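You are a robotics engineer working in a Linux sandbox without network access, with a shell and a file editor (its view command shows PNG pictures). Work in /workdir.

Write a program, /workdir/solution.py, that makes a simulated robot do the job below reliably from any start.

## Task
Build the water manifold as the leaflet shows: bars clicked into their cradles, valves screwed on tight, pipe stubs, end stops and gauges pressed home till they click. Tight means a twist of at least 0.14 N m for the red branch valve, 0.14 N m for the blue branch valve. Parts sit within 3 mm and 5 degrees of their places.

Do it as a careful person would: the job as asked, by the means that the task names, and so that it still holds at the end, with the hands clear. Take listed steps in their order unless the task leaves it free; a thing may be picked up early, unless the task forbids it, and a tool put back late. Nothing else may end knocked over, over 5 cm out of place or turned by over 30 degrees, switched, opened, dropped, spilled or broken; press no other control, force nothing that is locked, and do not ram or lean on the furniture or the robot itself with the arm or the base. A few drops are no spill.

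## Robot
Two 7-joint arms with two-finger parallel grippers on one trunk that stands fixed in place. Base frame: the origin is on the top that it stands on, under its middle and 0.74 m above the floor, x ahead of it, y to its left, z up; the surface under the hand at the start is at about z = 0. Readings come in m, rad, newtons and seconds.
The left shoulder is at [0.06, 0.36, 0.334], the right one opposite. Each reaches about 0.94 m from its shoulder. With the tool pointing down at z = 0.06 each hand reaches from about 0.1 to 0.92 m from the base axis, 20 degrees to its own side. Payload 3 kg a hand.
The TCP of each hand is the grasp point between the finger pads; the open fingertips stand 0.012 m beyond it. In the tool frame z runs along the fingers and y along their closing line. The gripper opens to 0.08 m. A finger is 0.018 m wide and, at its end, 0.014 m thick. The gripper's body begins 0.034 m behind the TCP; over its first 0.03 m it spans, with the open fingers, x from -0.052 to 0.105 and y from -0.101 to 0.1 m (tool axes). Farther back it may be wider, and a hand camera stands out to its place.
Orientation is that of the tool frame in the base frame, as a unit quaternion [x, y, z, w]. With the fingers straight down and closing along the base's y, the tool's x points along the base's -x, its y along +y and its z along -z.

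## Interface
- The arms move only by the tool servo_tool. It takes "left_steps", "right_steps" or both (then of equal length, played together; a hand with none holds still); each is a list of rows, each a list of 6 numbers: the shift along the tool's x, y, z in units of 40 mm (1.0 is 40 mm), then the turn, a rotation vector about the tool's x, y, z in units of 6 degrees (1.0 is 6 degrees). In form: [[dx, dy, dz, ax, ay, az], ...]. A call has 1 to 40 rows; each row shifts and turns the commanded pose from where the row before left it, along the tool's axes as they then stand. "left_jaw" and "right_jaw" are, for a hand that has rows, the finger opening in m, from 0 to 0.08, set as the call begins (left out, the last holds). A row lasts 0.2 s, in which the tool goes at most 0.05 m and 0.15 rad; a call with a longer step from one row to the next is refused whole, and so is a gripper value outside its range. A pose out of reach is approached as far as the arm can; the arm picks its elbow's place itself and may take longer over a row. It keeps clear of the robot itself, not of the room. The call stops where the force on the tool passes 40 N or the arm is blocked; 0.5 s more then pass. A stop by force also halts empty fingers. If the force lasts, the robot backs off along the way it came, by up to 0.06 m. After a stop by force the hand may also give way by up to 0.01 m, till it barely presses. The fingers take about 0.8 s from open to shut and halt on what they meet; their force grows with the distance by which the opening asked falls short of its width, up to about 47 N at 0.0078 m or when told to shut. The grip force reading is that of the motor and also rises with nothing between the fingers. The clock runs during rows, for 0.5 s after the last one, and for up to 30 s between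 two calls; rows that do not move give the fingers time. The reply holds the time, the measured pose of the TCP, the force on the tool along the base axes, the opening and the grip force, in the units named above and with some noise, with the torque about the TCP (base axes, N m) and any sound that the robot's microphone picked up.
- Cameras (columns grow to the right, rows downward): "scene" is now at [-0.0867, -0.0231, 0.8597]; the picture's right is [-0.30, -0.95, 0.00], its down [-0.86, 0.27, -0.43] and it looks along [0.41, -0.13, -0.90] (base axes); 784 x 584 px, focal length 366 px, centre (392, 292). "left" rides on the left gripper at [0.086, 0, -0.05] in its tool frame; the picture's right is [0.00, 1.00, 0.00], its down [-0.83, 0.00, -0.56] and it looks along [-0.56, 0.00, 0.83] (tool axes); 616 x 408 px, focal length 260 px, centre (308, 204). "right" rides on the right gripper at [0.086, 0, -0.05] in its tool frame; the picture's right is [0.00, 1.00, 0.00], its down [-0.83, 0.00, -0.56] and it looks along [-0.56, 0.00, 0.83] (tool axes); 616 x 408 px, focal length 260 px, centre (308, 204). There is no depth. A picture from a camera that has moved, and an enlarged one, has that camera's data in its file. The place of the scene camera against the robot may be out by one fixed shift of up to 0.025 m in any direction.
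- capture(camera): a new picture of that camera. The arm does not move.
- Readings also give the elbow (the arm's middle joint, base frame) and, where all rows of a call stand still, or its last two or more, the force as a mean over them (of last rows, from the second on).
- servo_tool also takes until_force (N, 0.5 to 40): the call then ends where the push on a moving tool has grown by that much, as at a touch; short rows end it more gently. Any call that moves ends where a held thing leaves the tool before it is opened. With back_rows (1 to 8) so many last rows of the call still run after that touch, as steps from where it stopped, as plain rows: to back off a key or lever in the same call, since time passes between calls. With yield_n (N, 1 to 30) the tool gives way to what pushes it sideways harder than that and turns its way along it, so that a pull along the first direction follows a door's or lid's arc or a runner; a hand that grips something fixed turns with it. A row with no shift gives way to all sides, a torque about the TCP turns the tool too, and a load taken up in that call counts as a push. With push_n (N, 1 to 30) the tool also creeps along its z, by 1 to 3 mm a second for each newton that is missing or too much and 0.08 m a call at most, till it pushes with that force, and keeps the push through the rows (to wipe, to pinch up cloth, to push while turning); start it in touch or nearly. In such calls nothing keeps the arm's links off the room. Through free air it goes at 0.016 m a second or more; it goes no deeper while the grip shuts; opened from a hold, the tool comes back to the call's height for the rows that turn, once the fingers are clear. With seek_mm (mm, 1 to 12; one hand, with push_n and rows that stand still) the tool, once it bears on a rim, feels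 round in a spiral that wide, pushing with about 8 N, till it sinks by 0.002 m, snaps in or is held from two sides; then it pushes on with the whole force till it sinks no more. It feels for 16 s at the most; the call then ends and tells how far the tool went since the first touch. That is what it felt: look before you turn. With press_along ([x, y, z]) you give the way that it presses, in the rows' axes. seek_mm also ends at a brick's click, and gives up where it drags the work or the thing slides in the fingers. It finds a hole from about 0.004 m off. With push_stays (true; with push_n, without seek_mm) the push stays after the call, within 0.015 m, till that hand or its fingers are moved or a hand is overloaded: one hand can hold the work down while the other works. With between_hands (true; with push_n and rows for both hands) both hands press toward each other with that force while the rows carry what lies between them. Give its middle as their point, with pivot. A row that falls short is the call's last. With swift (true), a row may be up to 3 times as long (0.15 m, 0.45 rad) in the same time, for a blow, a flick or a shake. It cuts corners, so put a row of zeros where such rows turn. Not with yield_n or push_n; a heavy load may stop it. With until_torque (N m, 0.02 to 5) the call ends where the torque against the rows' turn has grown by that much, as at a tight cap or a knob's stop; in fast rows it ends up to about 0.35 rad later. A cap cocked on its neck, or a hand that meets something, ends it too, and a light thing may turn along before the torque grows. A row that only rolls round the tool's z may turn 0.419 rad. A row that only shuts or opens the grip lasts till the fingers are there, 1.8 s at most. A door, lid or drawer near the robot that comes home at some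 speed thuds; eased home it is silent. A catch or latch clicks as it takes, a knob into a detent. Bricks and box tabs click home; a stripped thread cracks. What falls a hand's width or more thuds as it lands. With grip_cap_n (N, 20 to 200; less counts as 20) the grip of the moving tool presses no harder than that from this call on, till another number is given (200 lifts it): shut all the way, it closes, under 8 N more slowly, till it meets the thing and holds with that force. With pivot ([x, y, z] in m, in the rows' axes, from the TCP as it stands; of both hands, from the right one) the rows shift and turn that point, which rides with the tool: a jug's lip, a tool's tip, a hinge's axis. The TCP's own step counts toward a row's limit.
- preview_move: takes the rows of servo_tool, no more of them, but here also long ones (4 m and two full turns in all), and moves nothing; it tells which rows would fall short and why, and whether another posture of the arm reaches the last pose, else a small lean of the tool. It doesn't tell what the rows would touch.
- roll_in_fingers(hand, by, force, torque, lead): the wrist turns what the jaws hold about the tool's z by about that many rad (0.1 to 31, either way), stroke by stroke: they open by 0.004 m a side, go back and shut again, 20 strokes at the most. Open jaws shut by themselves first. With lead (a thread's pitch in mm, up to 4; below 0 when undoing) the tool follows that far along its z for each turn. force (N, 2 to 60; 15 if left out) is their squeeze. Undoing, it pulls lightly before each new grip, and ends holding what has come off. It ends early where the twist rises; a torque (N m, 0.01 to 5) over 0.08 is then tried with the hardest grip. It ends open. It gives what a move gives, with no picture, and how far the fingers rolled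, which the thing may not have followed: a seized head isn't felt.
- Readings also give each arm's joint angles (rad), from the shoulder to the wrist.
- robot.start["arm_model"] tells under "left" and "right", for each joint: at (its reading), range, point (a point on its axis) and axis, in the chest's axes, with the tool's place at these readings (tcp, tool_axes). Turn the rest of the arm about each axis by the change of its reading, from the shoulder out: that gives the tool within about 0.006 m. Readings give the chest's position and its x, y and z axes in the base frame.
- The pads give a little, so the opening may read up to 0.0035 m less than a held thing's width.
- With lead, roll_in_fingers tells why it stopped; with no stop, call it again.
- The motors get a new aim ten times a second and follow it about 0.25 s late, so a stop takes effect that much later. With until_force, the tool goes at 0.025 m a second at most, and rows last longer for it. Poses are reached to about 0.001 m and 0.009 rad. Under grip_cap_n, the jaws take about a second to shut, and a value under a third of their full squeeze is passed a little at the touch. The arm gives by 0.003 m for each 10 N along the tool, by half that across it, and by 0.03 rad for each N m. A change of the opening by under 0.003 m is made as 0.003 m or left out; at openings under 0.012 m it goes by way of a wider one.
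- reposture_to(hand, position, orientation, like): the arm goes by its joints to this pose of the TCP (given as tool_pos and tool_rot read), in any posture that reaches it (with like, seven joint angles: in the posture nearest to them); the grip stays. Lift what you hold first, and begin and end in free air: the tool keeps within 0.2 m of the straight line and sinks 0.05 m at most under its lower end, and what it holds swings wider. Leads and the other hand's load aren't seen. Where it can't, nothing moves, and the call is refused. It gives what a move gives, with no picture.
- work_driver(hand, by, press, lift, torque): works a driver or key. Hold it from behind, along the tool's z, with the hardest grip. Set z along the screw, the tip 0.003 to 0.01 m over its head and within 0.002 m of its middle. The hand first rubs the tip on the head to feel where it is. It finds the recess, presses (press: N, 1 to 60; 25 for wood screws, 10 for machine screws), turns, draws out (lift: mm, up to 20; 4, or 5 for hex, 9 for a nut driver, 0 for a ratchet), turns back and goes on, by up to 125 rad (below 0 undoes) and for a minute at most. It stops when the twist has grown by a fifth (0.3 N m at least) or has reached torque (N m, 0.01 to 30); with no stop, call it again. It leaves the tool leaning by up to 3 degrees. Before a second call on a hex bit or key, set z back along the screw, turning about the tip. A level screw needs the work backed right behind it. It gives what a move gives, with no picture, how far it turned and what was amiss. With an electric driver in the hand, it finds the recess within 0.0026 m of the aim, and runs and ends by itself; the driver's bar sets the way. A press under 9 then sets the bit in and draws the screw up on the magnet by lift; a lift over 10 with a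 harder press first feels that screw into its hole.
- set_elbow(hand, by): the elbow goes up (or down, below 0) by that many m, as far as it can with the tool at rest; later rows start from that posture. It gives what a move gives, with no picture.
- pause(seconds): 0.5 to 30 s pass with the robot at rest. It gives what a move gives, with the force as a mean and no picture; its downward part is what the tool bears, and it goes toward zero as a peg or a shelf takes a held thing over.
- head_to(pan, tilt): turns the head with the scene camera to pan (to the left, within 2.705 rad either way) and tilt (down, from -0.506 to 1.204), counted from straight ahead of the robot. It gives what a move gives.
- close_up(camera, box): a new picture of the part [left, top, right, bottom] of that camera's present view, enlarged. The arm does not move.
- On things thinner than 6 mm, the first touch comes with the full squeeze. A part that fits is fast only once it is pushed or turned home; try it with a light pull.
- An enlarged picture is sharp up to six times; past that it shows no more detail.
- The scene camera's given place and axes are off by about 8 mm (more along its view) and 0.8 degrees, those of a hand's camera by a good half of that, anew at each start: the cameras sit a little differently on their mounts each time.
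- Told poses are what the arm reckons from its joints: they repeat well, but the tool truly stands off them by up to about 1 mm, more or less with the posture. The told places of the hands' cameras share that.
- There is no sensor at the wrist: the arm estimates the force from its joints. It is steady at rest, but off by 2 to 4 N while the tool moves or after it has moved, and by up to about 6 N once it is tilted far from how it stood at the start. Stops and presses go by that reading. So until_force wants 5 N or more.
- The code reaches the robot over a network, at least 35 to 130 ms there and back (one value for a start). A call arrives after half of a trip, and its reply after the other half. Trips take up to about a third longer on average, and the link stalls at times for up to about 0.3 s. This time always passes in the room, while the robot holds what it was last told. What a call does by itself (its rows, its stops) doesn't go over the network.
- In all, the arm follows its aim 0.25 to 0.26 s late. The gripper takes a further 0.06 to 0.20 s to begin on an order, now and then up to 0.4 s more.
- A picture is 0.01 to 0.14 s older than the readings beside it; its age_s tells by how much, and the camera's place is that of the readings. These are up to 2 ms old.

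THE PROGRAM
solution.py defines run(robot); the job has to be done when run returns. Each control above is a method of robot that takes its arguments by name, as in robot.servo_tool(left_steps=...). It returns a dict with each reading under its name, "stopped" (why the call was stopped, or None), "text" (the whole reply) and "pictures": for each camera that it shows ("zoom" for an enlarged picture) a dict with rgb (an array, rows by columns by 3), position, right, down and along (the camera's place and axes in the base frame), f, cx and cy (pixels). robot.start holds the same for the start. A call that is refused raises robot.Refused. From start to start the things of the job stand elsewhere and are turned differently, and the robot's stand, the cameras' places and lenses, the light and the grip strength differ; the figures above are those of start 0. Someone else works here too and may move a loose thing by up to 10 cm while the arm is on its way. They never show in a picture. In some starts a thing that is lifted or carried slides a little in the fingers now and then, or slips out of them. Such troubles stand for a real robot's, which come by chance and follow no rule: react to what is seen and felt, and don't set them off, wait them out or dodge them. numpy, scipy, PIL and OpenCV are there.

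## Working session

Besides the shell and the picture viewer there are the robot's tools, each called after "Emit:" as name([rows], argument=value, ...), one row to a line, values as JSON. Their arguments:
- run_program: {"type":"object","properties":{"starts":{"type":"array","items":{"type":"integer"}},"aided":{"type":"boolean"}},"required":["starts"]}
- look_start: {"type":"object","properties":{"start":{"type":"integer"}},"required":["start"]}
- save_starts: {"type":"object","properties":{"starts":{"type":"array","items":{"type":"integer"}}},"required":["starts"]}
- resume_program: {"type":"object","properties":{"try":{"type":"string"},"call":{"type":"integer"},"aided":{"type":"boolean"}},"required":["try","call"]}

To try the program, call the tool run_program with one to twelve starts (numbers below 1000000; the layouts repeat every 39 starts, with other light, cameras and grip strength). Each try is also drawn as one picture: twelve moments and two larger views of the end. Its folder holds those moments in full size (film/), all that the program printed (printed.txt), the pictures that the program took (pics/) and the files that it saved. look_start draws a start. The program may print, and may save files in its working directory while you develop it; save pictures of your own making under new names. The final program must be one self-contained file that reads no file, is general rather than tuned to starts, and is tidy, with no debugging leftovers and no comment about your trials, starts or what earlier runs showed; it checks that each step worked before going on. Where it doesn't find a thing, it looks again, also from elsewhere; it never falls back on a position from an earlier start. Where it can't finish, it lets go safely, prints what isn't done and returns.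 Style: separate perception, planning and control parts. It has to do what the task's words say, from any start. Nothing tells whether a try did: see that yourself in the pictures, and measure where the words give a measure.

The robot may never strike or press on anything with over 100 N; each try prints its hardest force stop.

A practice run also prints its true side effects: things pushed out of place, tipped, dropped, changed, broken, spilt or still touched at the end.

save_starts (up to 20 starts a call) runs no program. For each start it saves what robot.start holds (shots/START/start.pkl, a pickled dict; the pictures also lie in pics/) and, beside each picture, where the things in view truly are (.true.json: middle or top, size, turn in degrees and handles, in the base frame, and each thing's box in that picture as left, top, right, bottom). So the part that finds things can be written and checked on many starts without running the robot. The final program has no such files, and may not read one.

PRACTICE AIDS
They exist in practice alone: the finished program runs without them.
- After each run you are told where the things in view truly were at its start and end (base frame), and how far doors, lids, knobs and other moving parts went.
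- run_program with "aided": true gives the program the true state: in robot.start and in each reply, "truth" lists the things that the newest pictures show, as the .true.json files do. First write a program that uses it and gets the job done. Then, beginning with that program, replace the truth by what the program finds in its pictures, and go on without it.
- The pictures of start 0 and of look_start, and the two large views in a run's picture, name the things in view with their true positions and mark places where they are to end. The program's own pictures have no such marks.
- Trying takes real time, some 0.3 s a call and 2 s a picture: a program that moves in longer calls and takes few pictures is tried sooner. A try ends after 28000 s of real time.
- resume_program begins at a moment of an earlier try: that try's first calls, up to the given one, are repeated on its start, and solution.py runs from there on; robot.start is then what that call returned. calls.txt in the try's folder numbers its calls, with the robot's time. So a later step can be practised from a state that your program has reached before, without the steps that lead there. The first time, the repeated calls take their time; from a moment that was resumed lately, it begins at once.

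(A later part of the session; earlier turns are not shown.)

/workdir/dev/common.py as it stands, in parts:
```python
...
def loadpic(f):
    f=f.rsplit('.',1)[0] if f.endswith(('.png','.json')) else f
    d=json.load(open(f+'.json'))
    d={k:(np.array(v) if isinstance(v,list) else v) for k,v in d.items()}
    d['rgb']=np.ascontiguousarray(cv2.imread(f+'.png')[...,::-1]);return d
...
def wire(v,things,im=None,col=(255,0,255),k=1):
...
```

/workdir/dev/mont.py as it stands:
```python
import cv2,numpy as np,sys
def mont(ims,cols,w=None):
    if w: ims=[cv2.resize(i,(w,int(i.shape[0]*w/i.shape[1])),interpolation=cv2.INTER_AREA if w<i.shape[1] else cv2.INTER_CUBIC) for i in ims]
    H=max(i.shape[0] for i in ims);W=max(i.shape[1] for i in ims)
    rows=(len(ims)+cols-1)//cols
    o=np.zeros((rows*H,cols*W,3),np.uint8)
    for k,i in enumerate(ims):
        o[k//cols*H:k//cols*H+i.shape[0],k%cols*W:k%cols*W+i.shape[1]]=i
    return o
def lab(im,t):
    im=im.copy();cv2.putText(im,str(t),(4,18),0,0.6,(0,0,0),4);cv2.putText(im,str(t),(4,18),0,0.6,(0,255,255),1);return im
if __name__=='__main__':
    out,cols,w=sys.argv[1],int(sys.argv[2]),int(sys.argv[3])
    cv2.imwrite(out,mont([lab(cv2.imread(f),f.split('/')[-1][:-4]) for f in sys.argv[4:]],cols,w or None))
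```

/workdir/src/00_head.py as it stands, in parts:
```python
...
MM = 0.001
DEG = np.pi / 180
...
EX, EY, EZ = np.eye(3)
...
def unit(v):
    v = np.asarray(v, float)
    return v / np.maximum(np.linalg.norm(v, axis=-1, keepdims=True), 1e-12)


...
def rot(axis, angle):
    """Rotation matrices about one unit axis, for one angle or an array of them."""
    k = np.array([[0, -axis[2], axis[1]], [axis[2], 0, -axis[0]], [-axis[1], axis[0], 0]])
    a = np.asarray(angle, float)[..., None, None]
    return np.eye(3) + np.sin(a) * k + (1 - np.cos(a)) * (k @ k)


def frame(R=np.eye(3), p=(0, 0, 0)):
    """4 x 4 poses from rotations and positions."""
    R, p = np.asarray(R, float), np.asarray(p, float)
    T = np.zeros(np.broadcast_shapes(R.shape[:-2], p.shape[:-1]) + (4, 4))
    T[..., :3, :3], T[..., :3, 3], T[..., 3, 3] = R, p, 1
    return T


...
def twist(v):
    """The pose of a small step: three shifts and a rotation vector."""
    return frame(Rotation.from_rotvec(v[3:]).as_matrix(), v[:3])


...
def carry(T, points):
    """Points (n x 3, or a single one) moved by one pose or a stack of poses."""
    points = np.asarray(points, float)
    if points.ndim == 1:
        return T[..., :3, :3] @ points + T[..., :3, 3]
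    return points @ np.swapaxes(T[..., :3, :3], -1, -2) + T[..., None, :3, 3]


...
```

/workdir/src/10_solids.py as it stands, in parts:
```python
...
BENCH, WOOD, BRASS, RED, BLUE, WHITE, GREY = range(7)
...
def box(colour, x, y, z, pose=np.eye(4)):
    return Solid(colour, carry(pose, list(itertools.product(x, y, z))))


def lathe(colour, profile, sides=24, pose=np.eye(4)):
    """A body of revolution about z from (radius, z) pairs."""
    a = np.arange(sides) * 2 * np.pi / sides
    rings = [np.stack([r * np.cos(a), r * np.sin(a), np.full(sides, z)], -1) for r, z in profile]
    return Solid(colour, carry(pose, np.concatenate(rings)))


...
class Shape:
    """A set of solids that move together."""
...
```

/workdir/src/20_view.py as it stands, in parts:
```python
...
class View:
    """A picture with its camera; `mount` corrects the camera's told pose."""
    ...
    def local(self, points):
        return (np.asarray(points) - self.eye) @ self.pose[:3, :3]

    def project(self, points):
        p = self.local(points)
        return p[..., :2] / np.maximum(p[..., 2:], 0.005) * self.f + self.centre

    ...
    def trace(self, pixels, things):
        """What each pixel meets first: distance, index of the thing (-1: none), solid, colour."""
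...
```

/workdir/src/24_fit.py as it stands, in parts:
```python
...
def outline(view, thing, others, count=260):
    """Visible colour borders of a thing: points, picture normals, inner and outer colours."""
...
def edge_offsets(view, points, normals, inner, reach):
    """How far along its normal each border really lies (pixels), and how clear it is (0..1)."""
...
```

View /workdir/start0/pics/000_scene.png

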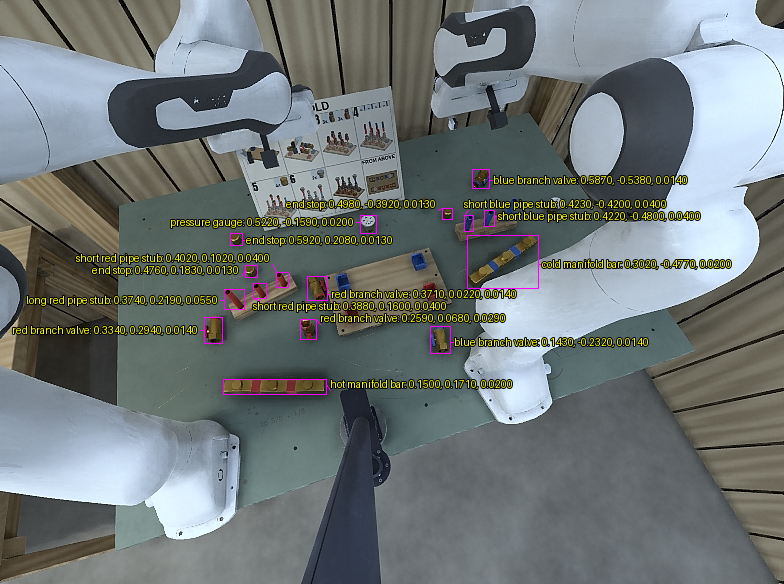

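View /workdir/v/m.png

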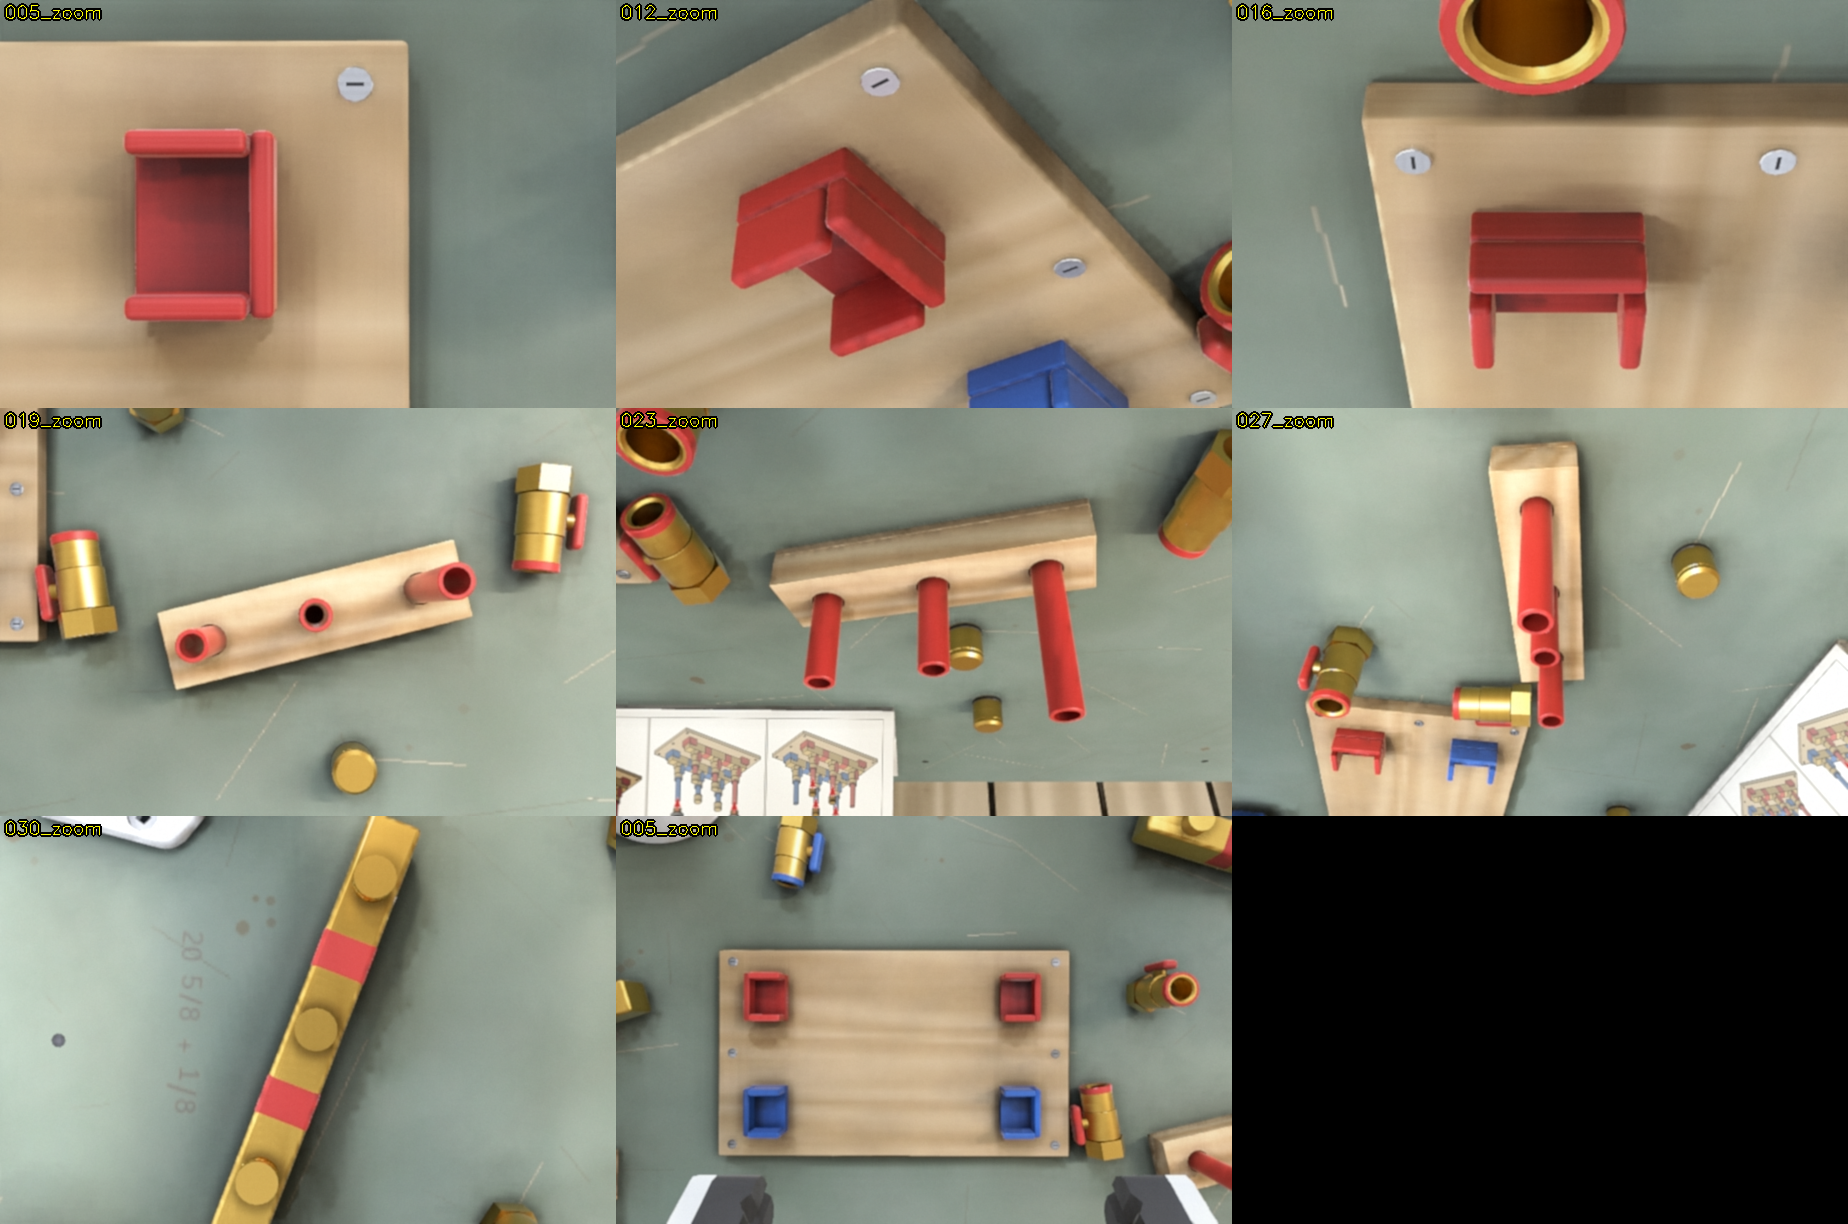

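```bash
cd /workdir && python3 dev/mont.py v/m.png 3 616 runs/005_start0/pics/01[6]*.png runs/005_start0/pics/02[037]*.png runs/005_start0/pics/03[047]*.png runs/005_start0/pics/04[27]*.png; python3 - <<'E'
import json
d=json.load(open('/workdir/shots/0/pics/000_scene.true.json'))
for t in d['things']: print(t['name'],t['centre'],t['size'],t['yaw'],t['tilt'],t['foot_top_z'])
print(d.keys())
for c in('left','right'):
  d=json.load(open(f'/workdir/shots/0/pics/000_{c}.true.json'))
  for t in d['things']: print(c,t['name'],t['centre'],t['size'],t['yaw'],t['tilt'],t['foot_top_z'])
E
cat runs/009_start0/pics/005_zoom.json
```

```text
hot manifold bar [0.15, 0.171, 0.02] [0.23, 0.028, 0.04] -107.0 0 [0.0, 0.04]
red branch valve [0.371, 0.022, 0.014] [0.028, 0.04, 0.058] -170.0 91 [-0.001, 0.028]
long red pipe stub [0.374, 0.219, 0.055] [0.016, 0.016, 0.1] -76.0 0 [0.005, 0.105]
pressure gauge [0.522, -0.159, 0.02] [0.042, 0.041, 0.04] -81.0 0 [0.0, 0.04]
red branch valve [0.259, 0.068, 0.029] [0.028, 0.04, 0.058] -90.0 0 [0.0, 0.058]
short red pipe stub [0.388, 0.16, 0.04] [0.016, 0.016, 0.07] -76.0 0 [0.005, 0.075]
end stop [0.476, 0.183, 0.013] [0.025, 0.025, 0.025] -71.0 0 [0.0, 0.025]
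red branch valve [0.334, 0.294, 0.014] [0.028, 0.04, 0.058] -5.0 91 [-0.001, 0.028]
short red pipe stub [0.402, 0.102, 0.04] [0.016, 0.016, 0.07] -76.0 0 [0.005, 0.075]
end stop [0.592, 0.208, 0.013] [0.025, 0.025, 0.025] -99.0 0 [0.0, 0.025]
cold manifold bar [0.302, -0.477, 0.02] [0.23, 0.028, 0.04] -72.0 0 [0.0, 0.04]
blue branch valve [0.143, -0.232, 0.014] [0.028, 0.04, 0.058] -10.0 91 [-0.001, 0.028]
short blue pipe stub [0.423, -0.42, 0.04] [0.016, 0.016, 0.07] -92.0 0 [0.005, 0.075]
end stop [0.498, -0.392, 0.013] [0.025, 0.025, 0.025] -95.0 0 [0.0, 0.025]
blue branch valve [0.587, -0.538, 0.014] [0.028, 0.04, 0.058] 129.0 91 [-0.001, 0.028]
short blue pipe stub [0.422, -0.48, 0.04] [0.016, 0.016, 0.07] -92.0 0 [0.005, 0.075]
dict_keys(['time_s', 'things'])
left hot manifold bar [0.15, 0.171, 0.02] [0.23, 0.028, 0.04] -107.0 0 [0.0, 0.04]
left red branch valve [0.371, 0.022, 0.014] [0.028, 0.04, 0.058] -170.0 91 [-0.001, 0.028]
left long red pipe stub [0.374, 0.219, 0.055] [0.016, 0.016, 0.1] -76.0 0 [0.005, 0.105]
left pressure gauge [0.522, -0.159, 0.02] [0.042, 0.041, 0.04] -81.0 0 [0.0, 0.04]
left red branch valve [0.259, 0.068, 0.029] [0.028, 0.04, 0.058] -90.0 0 [0.0, 0.058]
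left short red pipe stub [0.388, 0.16, 0.04] [0.016, 0.016, 0.07] -76.0 0 [0.005, 0.075]
left end stop [0.476, 0.183, 0.013] [0.025, 0.025, 0.025] -71.0 0 [0.0, 0.025]
left red branch valve [0.334, 0.294, 0.014] [0.028, 0.04, 0.058] -5.0 91 [-0.001, 0.028]
left short red pipe stub [0.402, 0.102, 0.04] [0.016, 0.016, 0.07] -76.0 0 [0.005, 0.075]
left end stop [0.592, 0.208, 0.013] [0.025, 0.025, 0.025] -99.0 0 [0.0, 0.025]
left cold manifold bar [0.302, -0.477, 0.02] [0.23, 0.028, 0.04] -72.0 0 [0.0, 0.04]
left blue branch valve [0.143, -0.232, 0.014] [0.028, 0.04, 0.058] -10.0 91 [-0.001, 0.028]
left short blue pipe stub [0.423, -0.42, 0.04] [0.016, 0.016, 0.07] -92.0 0 [0.005, 0.075]
left end stop [0.498, -0.392, 0.013] [0.025, 0.025, 0.025] -95.0 0 [0.0, 0.025]
left blue branch valve [0.587, -0.538, 0.014] [0.028, 0.04, 0.058] 129.0 91 [-0.001, 0.028]
left short blue pipe stub [0.422, -0.48, 0.04] [0.016, 0.016, 0.07] -92.0 0 [0.005, 0.075]
right hot manifold bar [0.15, 0.171, 0.02] [0.23, 0.028, 0.04] -107.0 0 [0.0, 0.04]
right red branch valve [0.371, 0.022, 0.014] [0.028, 0.04, 0.058] -170.0 91 [-0.001, 0.028]
right long red pipe stub [0.374, 0.219, 0.055] [0.016, 0.016, 0.1] -76.0 0 [0.005, 0.105]
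right pressure gauge [0.522, -0.159, 0.02] [0.042, 0.041, 0.04] -81.0 0 [0.0, 0.04]
right red branch valve [0.259, 0.068, 0.029] [0.028, 0.04, 0.058] -90.0 0 [0.0, 0.058]
right short red pipe stub [0.388, 0.16, 0.04] [0.016, 0.016, 0.07] -76.0 0 [0.005, 0.075]
right end stop [0.476, 0.183, 0.013] [0.025, 0.025, 0.025] -71.0 0 [0.0, 0.025]
right red branch valve [0.334, 0.294, 0.014] [0.028, 0.04, 0.058] -5.0 91 [-0.001, 0.028]
right short red pipe stub [0.402, 0.102, 0.04] [0.016, 0.016, 0.07] -76.0 0 [0.005, 0.075]
right end stop [0.592, 0.208, 0.013] [0.025, 0.025, 0.025] -99.0 0 [0.0, 0.025]
right cold manifold bar [0.302, -0.477, 0.02] [0.23, 0.028, 0.04] -72.0 0 [0.0, 0.04]
right blue branch valve [0.143, -0.232, 0.014] [0.028, 0.04, 0.058] -10.0 91 [-0.001, 0.028]
right short blue pipe stub [0.423, -0.42, 0.04] [0.016, 0.016, 0.07] -92.0 0 [0.005, 0.075]
right end stop [0.498, -0.392, 0.013] [0.025, 0.025, 0.025] -95.0 0 [0.0, 0.025]
right blue branch valve [0.587, -0.538, 0.014] [0.028, 0.04, 0.058] 129.0 91 [-0.001, 0.028]
right short blue pipe stub [0.422, -0.48, 0.04] [0.016, 0.016, 0.07] -92.0 0 [0.005, 0.075]
{"position": [0.291, -0.1197, 0.37], "right": [-0.0045, 1.0, -0.0008], "down": [1.0, 0.0045, 0.006], "along": [0.006, -0.0008, -1.0], "f": 416.8, "cx": 308.0, "cy": 204.0, "age_s": 0.016}
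```

View /workdir/v/m.png

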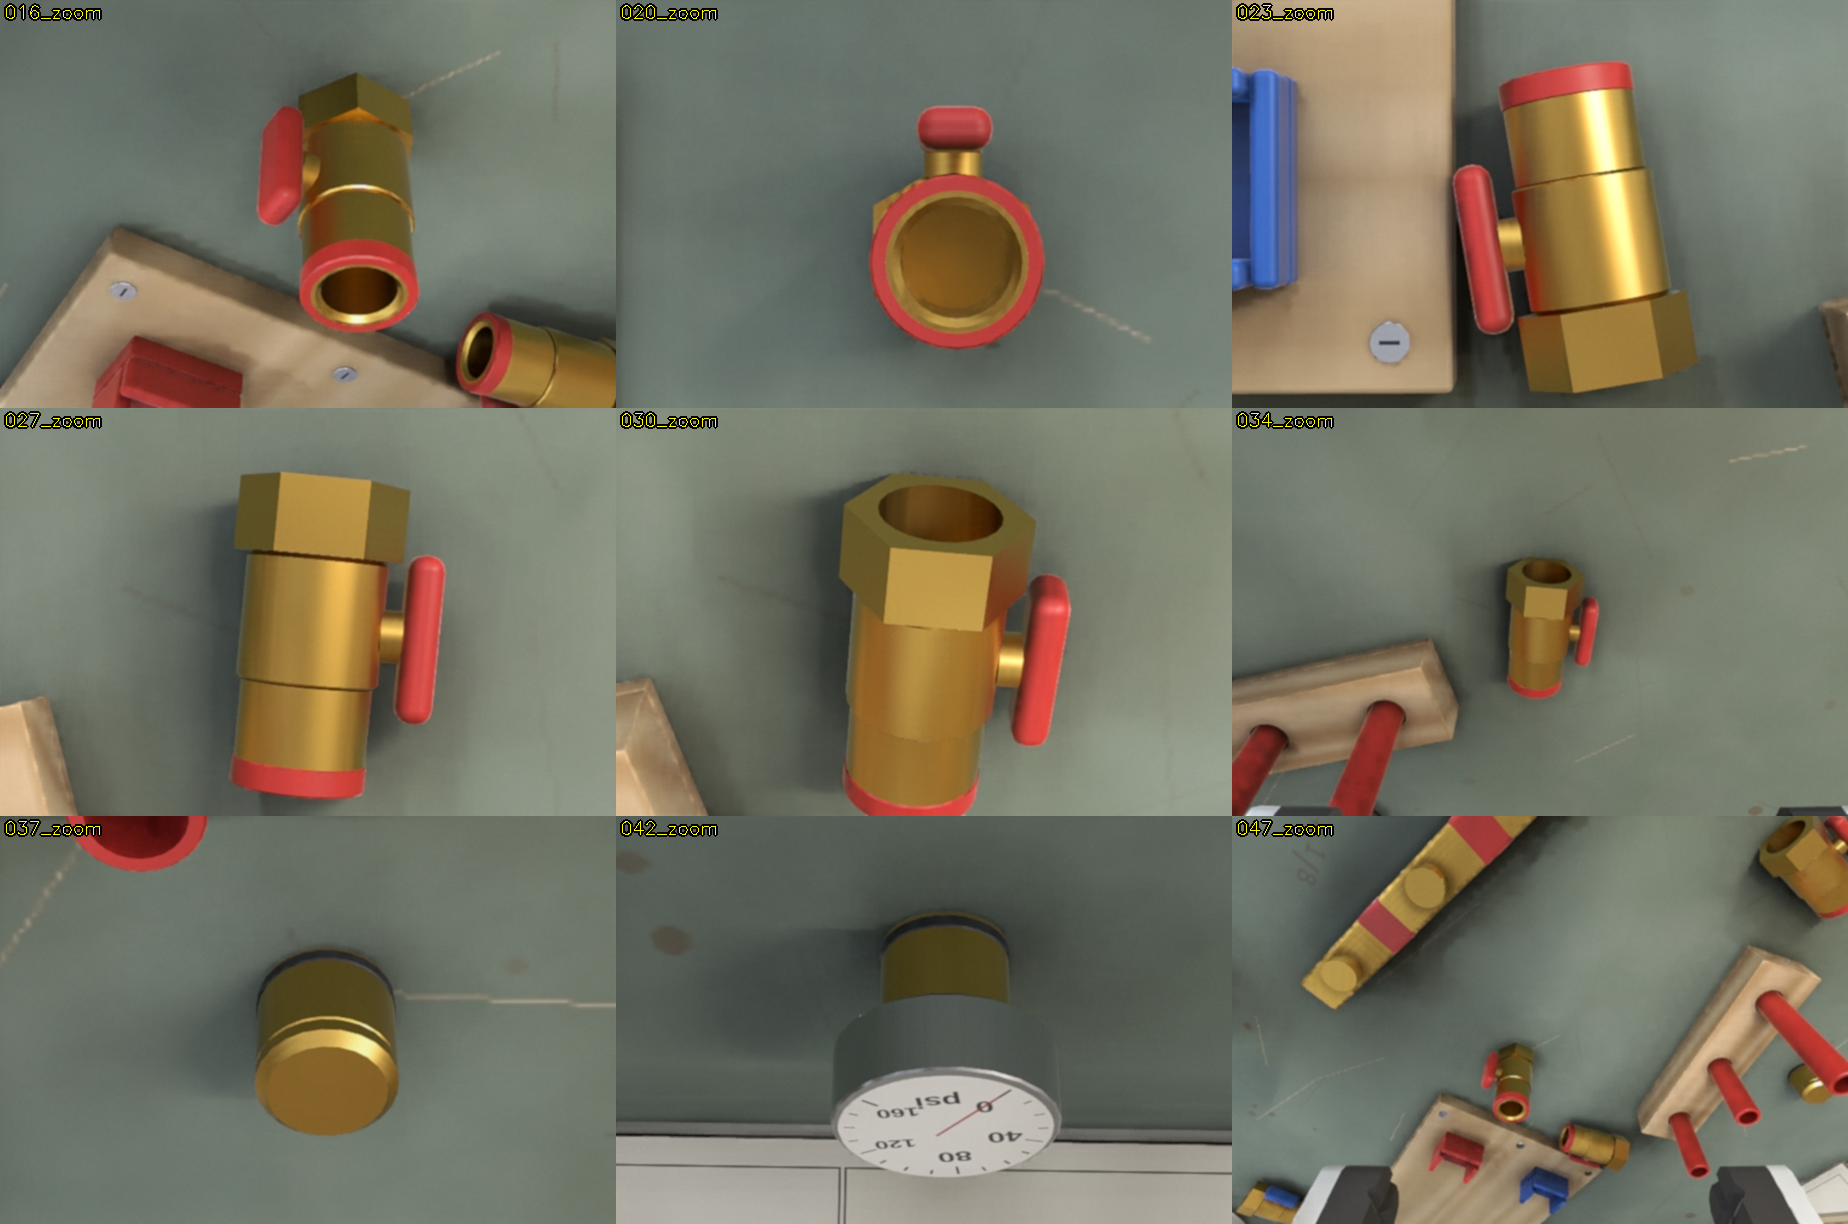

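```bash
cd /workdir && cat >> src/10_solids.py <<'E'


@dataclass(eq=False)
class Thing:
    """Something with a shape and a pose in the base frame."""
    kind: str
    colour: int
    shape: Shape
    pose: np.ndarray
E
cat > dev/measure.py <<'E'
from common import *
from scipy.optimize import least_squares
def polydist(P,U):
    h=cv2.convexHull(U.astype('f4'),returnPoints=False)[:,0];A=U[h];B=np.roll(A,-1,0)
    n=unit((B-A)[:,::-1]*[1,-1]);return ((P[:,None]-A)*n).sum(-1).max(1)
def edges(v,th,others,reach):
    out=[]
    P,n,i,o=outline(v,th,others,count=500)
    if len(P)<6: return out
    off,cl=edge_offsets(v,P,n,i,reach);U=v.project(P)
    d,ow,so,co=v.trace(U-0.7*n,[th])
    M=U+off[:,None]*n;k=cl>0.55
    for s in np.unique(so[k]):
        m=k&(so==s);out.append((s,M[m],v.local(P[m])[:,2]/v.f))
    return out
def measure(build,p0,free,pics,mount0,free_mount=False,reaches=(5,3,2,1,.8),others=()):
    p=dict(p0);mt=np.array(mount0,float)
    vs=[View(loadpic(f),'left') for f in pics]
    for reach in reaches:
        for v in vs: v.pose=v.told@twist(mt)
        th=build(p);E=[edges(v,th,list(others),reach*MM) for v in vs]
        def res(x):
            q=dict(p);q.update(zip(free,x));t=build(q);m=x[len(free):]*1e-3 if free_mount else mt;r=[]
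            for v,e in zip(vs,E):
                v.pose=v.told@twist(m)
                for s,M,sc in e: r.append(polydist(M,v.project(carry(t.pose,t.shape.solids[s].corners)))*sc/MM)
            return np.concatenate(r+[(x-x0)*0.05])
        x0=np.array([p[k] for k in free]+(list(mt*1e3) if free_mount else []),float)
        o=least_squares(res,x0,loss='cauchy',f_scale=0.2*reach,diff_step=None,x_scale=1.0,max_nfev=12,jac=lambda x:np.array([(res(x+0.05*e)-res(x-0.05*e))/0.1 for e in np.eye(len(x))]).T)
        p.update(zip(free,o.x))
        if free_mount: mt=o.x[len(free):]*1e-3
    print({k:round(float(p[k]),2) for k in free},'mount',(mt*1e3).round(2).tolist(),'med',np.median(abs(o.fun)).round(3),len(o.fun))
    for v in vs: v.pose=v.told@twist(mt)
    return p,mt,vs,build(p)
def place(p,tilt=0): return frame(rot(EZ,p['yaw']*DEG)@rot(EX,p.get('tx',0)*DEG)@rot(EY,p.get('ty',0)*DEG),np.array([p['x'],p['y'],p['z']])*MM)
E
cat > dev/m1.py <<'E'
from measure import *
def board(p):
    S=[box(WOOD,(-p['W'],p['W']),(-p['L'],p['L']),(0,p['H']))]
    for c,x in((RED,-p['row']),(BLUE,p['row'])):
        for s in(1,-1):
            S.append(box(c,(x-p['out'],x+p['out']),(s*p['f0'],s*p['e1']),(p['H'],p['fz'])))
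            S.append(box(c,(x-p['out'],x+p['out']),(s*(p['e1']-4.5),s*p['e1']),(p['H'],p['ez'])))
            for t in(1,-1): S.append(box(c,(x+t*p['in'],x+t*p['out']),(s*p['w0'],s*(p['e1']-4.5)),(p['fz'],p['wz'])))
    return Thing('board',WOOD,Shape(S),place(p))
p0=dict(x=318,y=-123,z=0,yaw=0,W=90,L=150,H=12,row=50,out=19,f0=92,e1=121,fz=20,ez=34,w0=90,wz=42);p0['in']=14.5
pics=[f'/workdir/runs/009_start0/pics/{n:03d}_zoom' for n in(5,8,12,15,19,23,26)]+[f'/workdir/runs/010_start0/pics/{n:03d}_zoom' for n in(5,8,12,16)]+['/workdir/runs/005_start0/pics/009_zoom','/workdir/runs/005_start0/pics/013_zoom']
p,mt,vs,th=measure(board,p0,['x','y','yaw'],pics,np.zeros(6),True,(12,8))
p,mt,vs,th=measure(board,p,list(p0),pics,mt,True)
cv2.imwrite('/workdir/v/m.png',mont([wire(v,[th]) for v in vs[1:]],3))
E
time python3 dev/m1.py
```

```text
{'x': 316.38, 'y': -148.08, 'yaw': -0.19} mount [-4.42, -4.08, -4.47, 5.27, -1.13, 6.0] med 0.438 3128
{'x': 316.06, 'y': -150.35, 'z': 1.54, 'yaw': -0.13, 'W': 89.02, 'L': 151.07, 'H': 9.13, 'row': 47.42, 'out': 19.24, 'f0': 90.55, 'e1': 120.01, 'fz': 17.92, 'ez': 30.54, 'w0': 90.75, 'wz': 33.43, 'in': 14.92} mount [-2.78, -3.88, 1.31, 5.79, -4.6, 3.96] med 0.295 5708
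real	0m24.156s
user	0m30.674s
sys	0m0.321s
```

View /workdir/v/m.png

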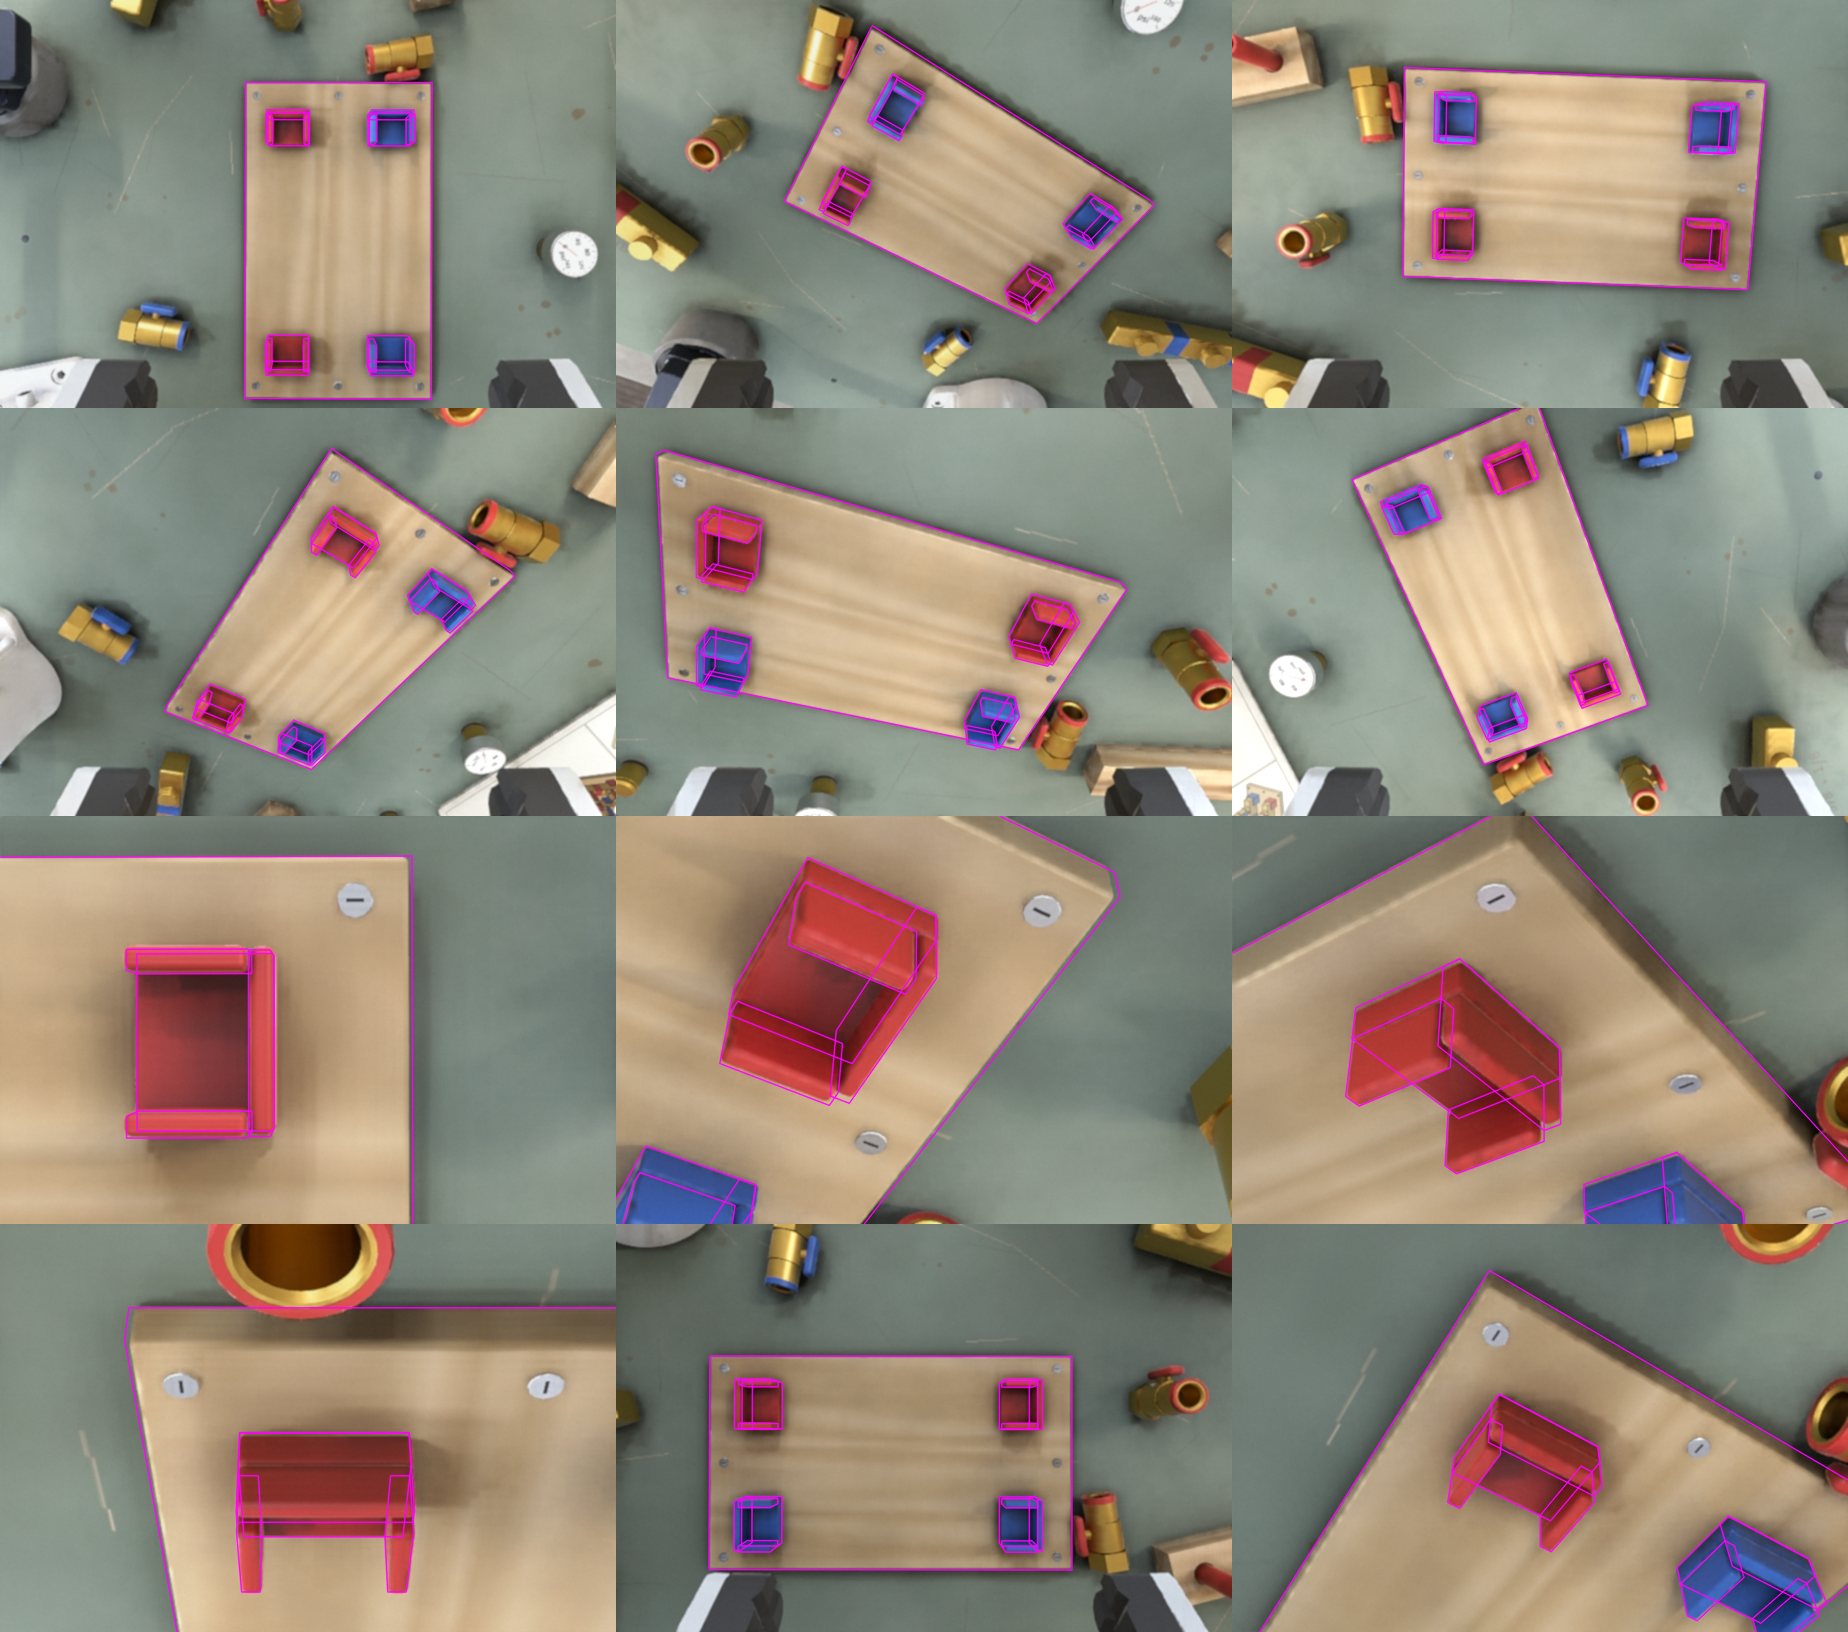

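```bash
cd /workdir && cat >> dev/m1.py <<'E'
p['z']=0
p,mt,vs,th=measure(board,p,[k for k in p0 if k!='z'],pics,mt,True,(2,1,.8))
E
python3 dev/m1.py | tail -1
cat > dev/m2.py <<'E'
from measure import *
mt=np.array([-2.78, -3.88, 0.5, 5.79, -4.6, 3.96])*1e-3
R5='/workdir/runs/005_start0/pics/%03d_zoom';R10='/workdir/runs/010_start0/pics/%03d_zoom'
Y=frame(rot(EX,-np.pi/2))
def valve(p):
    S=[lathe(BRASS,[(p['hr'],0),(p['hr'],p['hh'])],6,frame(rot(EZ,np.pi/6))),rod(BRASS,p['br'],p['hh'],p['bh']),rod(BRASS,p['tr'],p['bh'],p['rz']),rod(RED,p['rr'],p['rz'],p['H']),
       rod(BRASS,3.5,12,p['l0'],8,frame(p=(0,0,(p['lz0']+p['lz1'])/2))@Y),box(RED,(-p['lw'],p['lw']),(p['l0'],p['l1']),(p['lz0'],p['lz1']))]
    return Thing('valve',RED,Shape(S),place(p))
ims=[]
p0=dict(x=265,y=68,z=0,yaw=90,hr=16.2,hh=13,br=13,bh=37,tr=12,rz=53,rr=12.5,H=58,l0=18,l1=24,lz0=14,lz1=43,lw=5)
p,_,vs,th=measure(valve,p0,['x','y','yaw'],[R5%16,R5%20],mt,False,(6,3,1.5))
p,_,vs,th=measure(valve,p,['x','y','z','yaw','lw','l1','rr'],[R5%16,R5%20],mt,False,(2,1));ims+=[wire(v,[th]) for v in vs]
p0.update(lw=p['lw'])
p1=dict(p0,x=305,y=293,z=14,yaw=-5,ty=91)
p,_,vs,th=measure(valve,p1,['x','y','yaw'],[R5%27,R5%30,R5%34],mt,False,(8,4,2))
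p,_,vs,th=measure(valve,p,[k for k in p if k not in('lw',)],[R5%27,R5%30,R5%34],mt,False,(2,1,.7));ims+=[wire(v,[th]) for v in vs[:2]]
def bar(p):
    W=(-p['W'],p['W']);Z=(0,p['H']);S=[]
    e=[-p['L'],-p['b1'],-p['b0'],p['b0'],p['b1'],p['L']]
    for k in range(5): S.append(box([BRASS,RED][k%2],e[k:k+2],W,Z))
    for s in(-1,0,1): S.append(rod(BRASS,p['r'],p['H'],p['T'],24,frame(p=(s*p['s'],0,0))))
    return Thing('bar',RED,Shape(S),place(p))
p0=dict(x=150,y=171,z=0,yaw=-107,W=14,H=28,L=115,b0=30,b1=50,r=10,T=40,s=80)
pics=[R5%47,R5%51,R10%30]
p,_,vs,th=measure(bar,p0,['x','y','yaw'],pics,mt,False,(6,3))
p,_,vs,th=measure(bar,p,[k for k in p if k not in('z','T','r','s')],pics,mt,False,(3,2,1));ims+=[wire(v,[th]) for v in vs]
def rack(p):
    S=[box(WOOD,(-p['L'],p['L']),(-p['W'],p['W']),(0,p['H']))]
    for s,h in((-1,p['h1']),(0,p['h0']),(1,p['h0'])): S.append(rod(RED,p['r'],p['H'],h,24,frame(p=(s*p['s'],0,0))))
    return Thing('rack',RED,Shape(S),place(p))
p0=dict(x=388,y=160,z=0,yaw=-76,W=20,H=26,L=80,r=8,s=60,h0=75,h1=105)
pics=[R10%19,R10%23,R10%27]
p,_,vs,th=measure(rack,p0,['x','y','yaw'],pics,mt,False,(6,3))
p,_,vs,th=measure(rack,p,[k for k in p if k not in('z',)],pics,mt,False,(3,2,1));ims+=[wire(v,[th]) for v in vs]
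def stop(p): return Thing('stop',BRASS,Shape([lathe(BRASS,[(p['r'],0),(p['r'],p['h']),(p['r2'],25)])]),place(p))
p,_,vs,th=measure(stop,dict(x=476,y=183,z=0,yaw=0,r=12.5,h=22.5,r2=10.5),['x','y','r','h','r2'],[R5%37,R10%19,R10%27],mt,False,(4,2,1));ims+=[wire(v,[th]) for v in vs[:1]]
def gauge(p): return Thing('g',BRASS,Shape([rod(BRASS,p['r'],0,p['h']),rod(ANY,21,p['h'],39.5),rod(WHITE,p['d'],39.5,40)]),place(p))
p,_,vs,th=measure(gauge,dict(x=522,y=-159,z=0,yaw=0,r=12.5,h=25,d=19),['x','y','r','d'],[R5%42,'/workdir/runs/009_start0/pics/008_zoom','/workdir/runs/009_start0/pics/026_zoom'],mt,False,(4,2,1));ims+=[wire(v,[th]) for v in vs[:1]]
cv2.imwrite('/workdir/v/m.png',mont(ims,3))
E
time python3 dev/m2.py
```

```text
{'x': 316.03, 'y': -150.19, 'yaw': -0.01, 'W': 88.67, 'L': 150.44, 'H': 11.31, 'row': 47.19, 'out': 19.05, 'f0': 90.81, 'e1': 120.49, 'fz': 19.29, 'ez': 30.0, 'w0': 90.87, 'wz': 34.72, 'in': 14.97} mount [-2.72, -4.9, 2.13, 3.01, -4.59, 1.39] med 0.334 5709
{'x': 264.01, 'y': 68.52, 'yaw': 88.02} mount [-2.78, -3.88, 0.5, 5.79, -4.6, 3.96] med 0.33 842
{'x': 263.93, 'y': 68.3, 'z': -0.19, 'yaw': 86.53, 'lw': 4.56, 'l1': 23.85, 'rr': 13.07} mount [-2.78, -3.88, 0.5, 5.79, -4.6, 3.96] med 0.165 830
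{'x': 305.89, 'y': 293.28, 'yaw': -5.7} mount [-2.78, -3.88, 0.5, 5.79, -4.6, 3.96] med 0.199 1474
{'x': 305.72, 'y': 293.21, 'z': 13.33, 'yaw': -5.61, 'hr': 16.27, 'hh': 13.83, 'br': 12.85, 'bh': 39.15, 'tr': 12.05, 'rz': 53.4, 'rr': 12.75, 'H': 58.62, 'l0': 17.98, 'l1': 24.23, 'lz0': 12.69, 'lz1': 43.65, 'ty': 90.68} mount [-2.78, -3.88, 0.5, 5.79, -4.6, 3.96] med 0.101 1444
{'x': 151.33, 'y': 171.17, 'yaw': -107.4} mount [-2.78, -3.88, 0.5, 5.79, -4.6, 3.96] med 0.366 1362
{'x': 151.36, 'y': 170.88, 'yaw': -107.4, 'W': 14.14, 'H': 25.9, 'L': 114.87, 'b0': 30.48, 'b1': 50.41} mount [-2.78, -3.88, 0.5, 5.79, -4.6, 3.96] med 0.288 1368
{'x': 388.02, 'y': 160.55, 'yaw': -76.66} mount [-2.78, -3.88, 0.5, 5.79, -4.6, 3.96] med 0.626 1552
{'x': 388.8, 'y': 160.44, 'yaw': -76.3, 'W': 22.96, 'H': 23.82, 'L': 85.84, 'r': 8.02, 's': 60.44, 'h0': 74.21, 'h1': 104.33} mount [-2.78, -3.88, 0.5, 5.79, -4.6, 3.96] med 0.169 1909
{'x': 478.6, 'y': 182.29, 'r': 11.8, 'h': 21.3, 'r2': 8.32} mount [-2.78, -3.88, 0.5, 5.79, -4.6, 3.96] med 0.224 416
{'x': 521.63, 'y': -158.57, 'r': 11.78, 'd': 21.02} mount [-2.78, -3.88, 0.5, 5.79, -4.6, 3.96] med 0.178 405
real	0m8.650s
user	0m12.907s
sys	0m0.178s
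```

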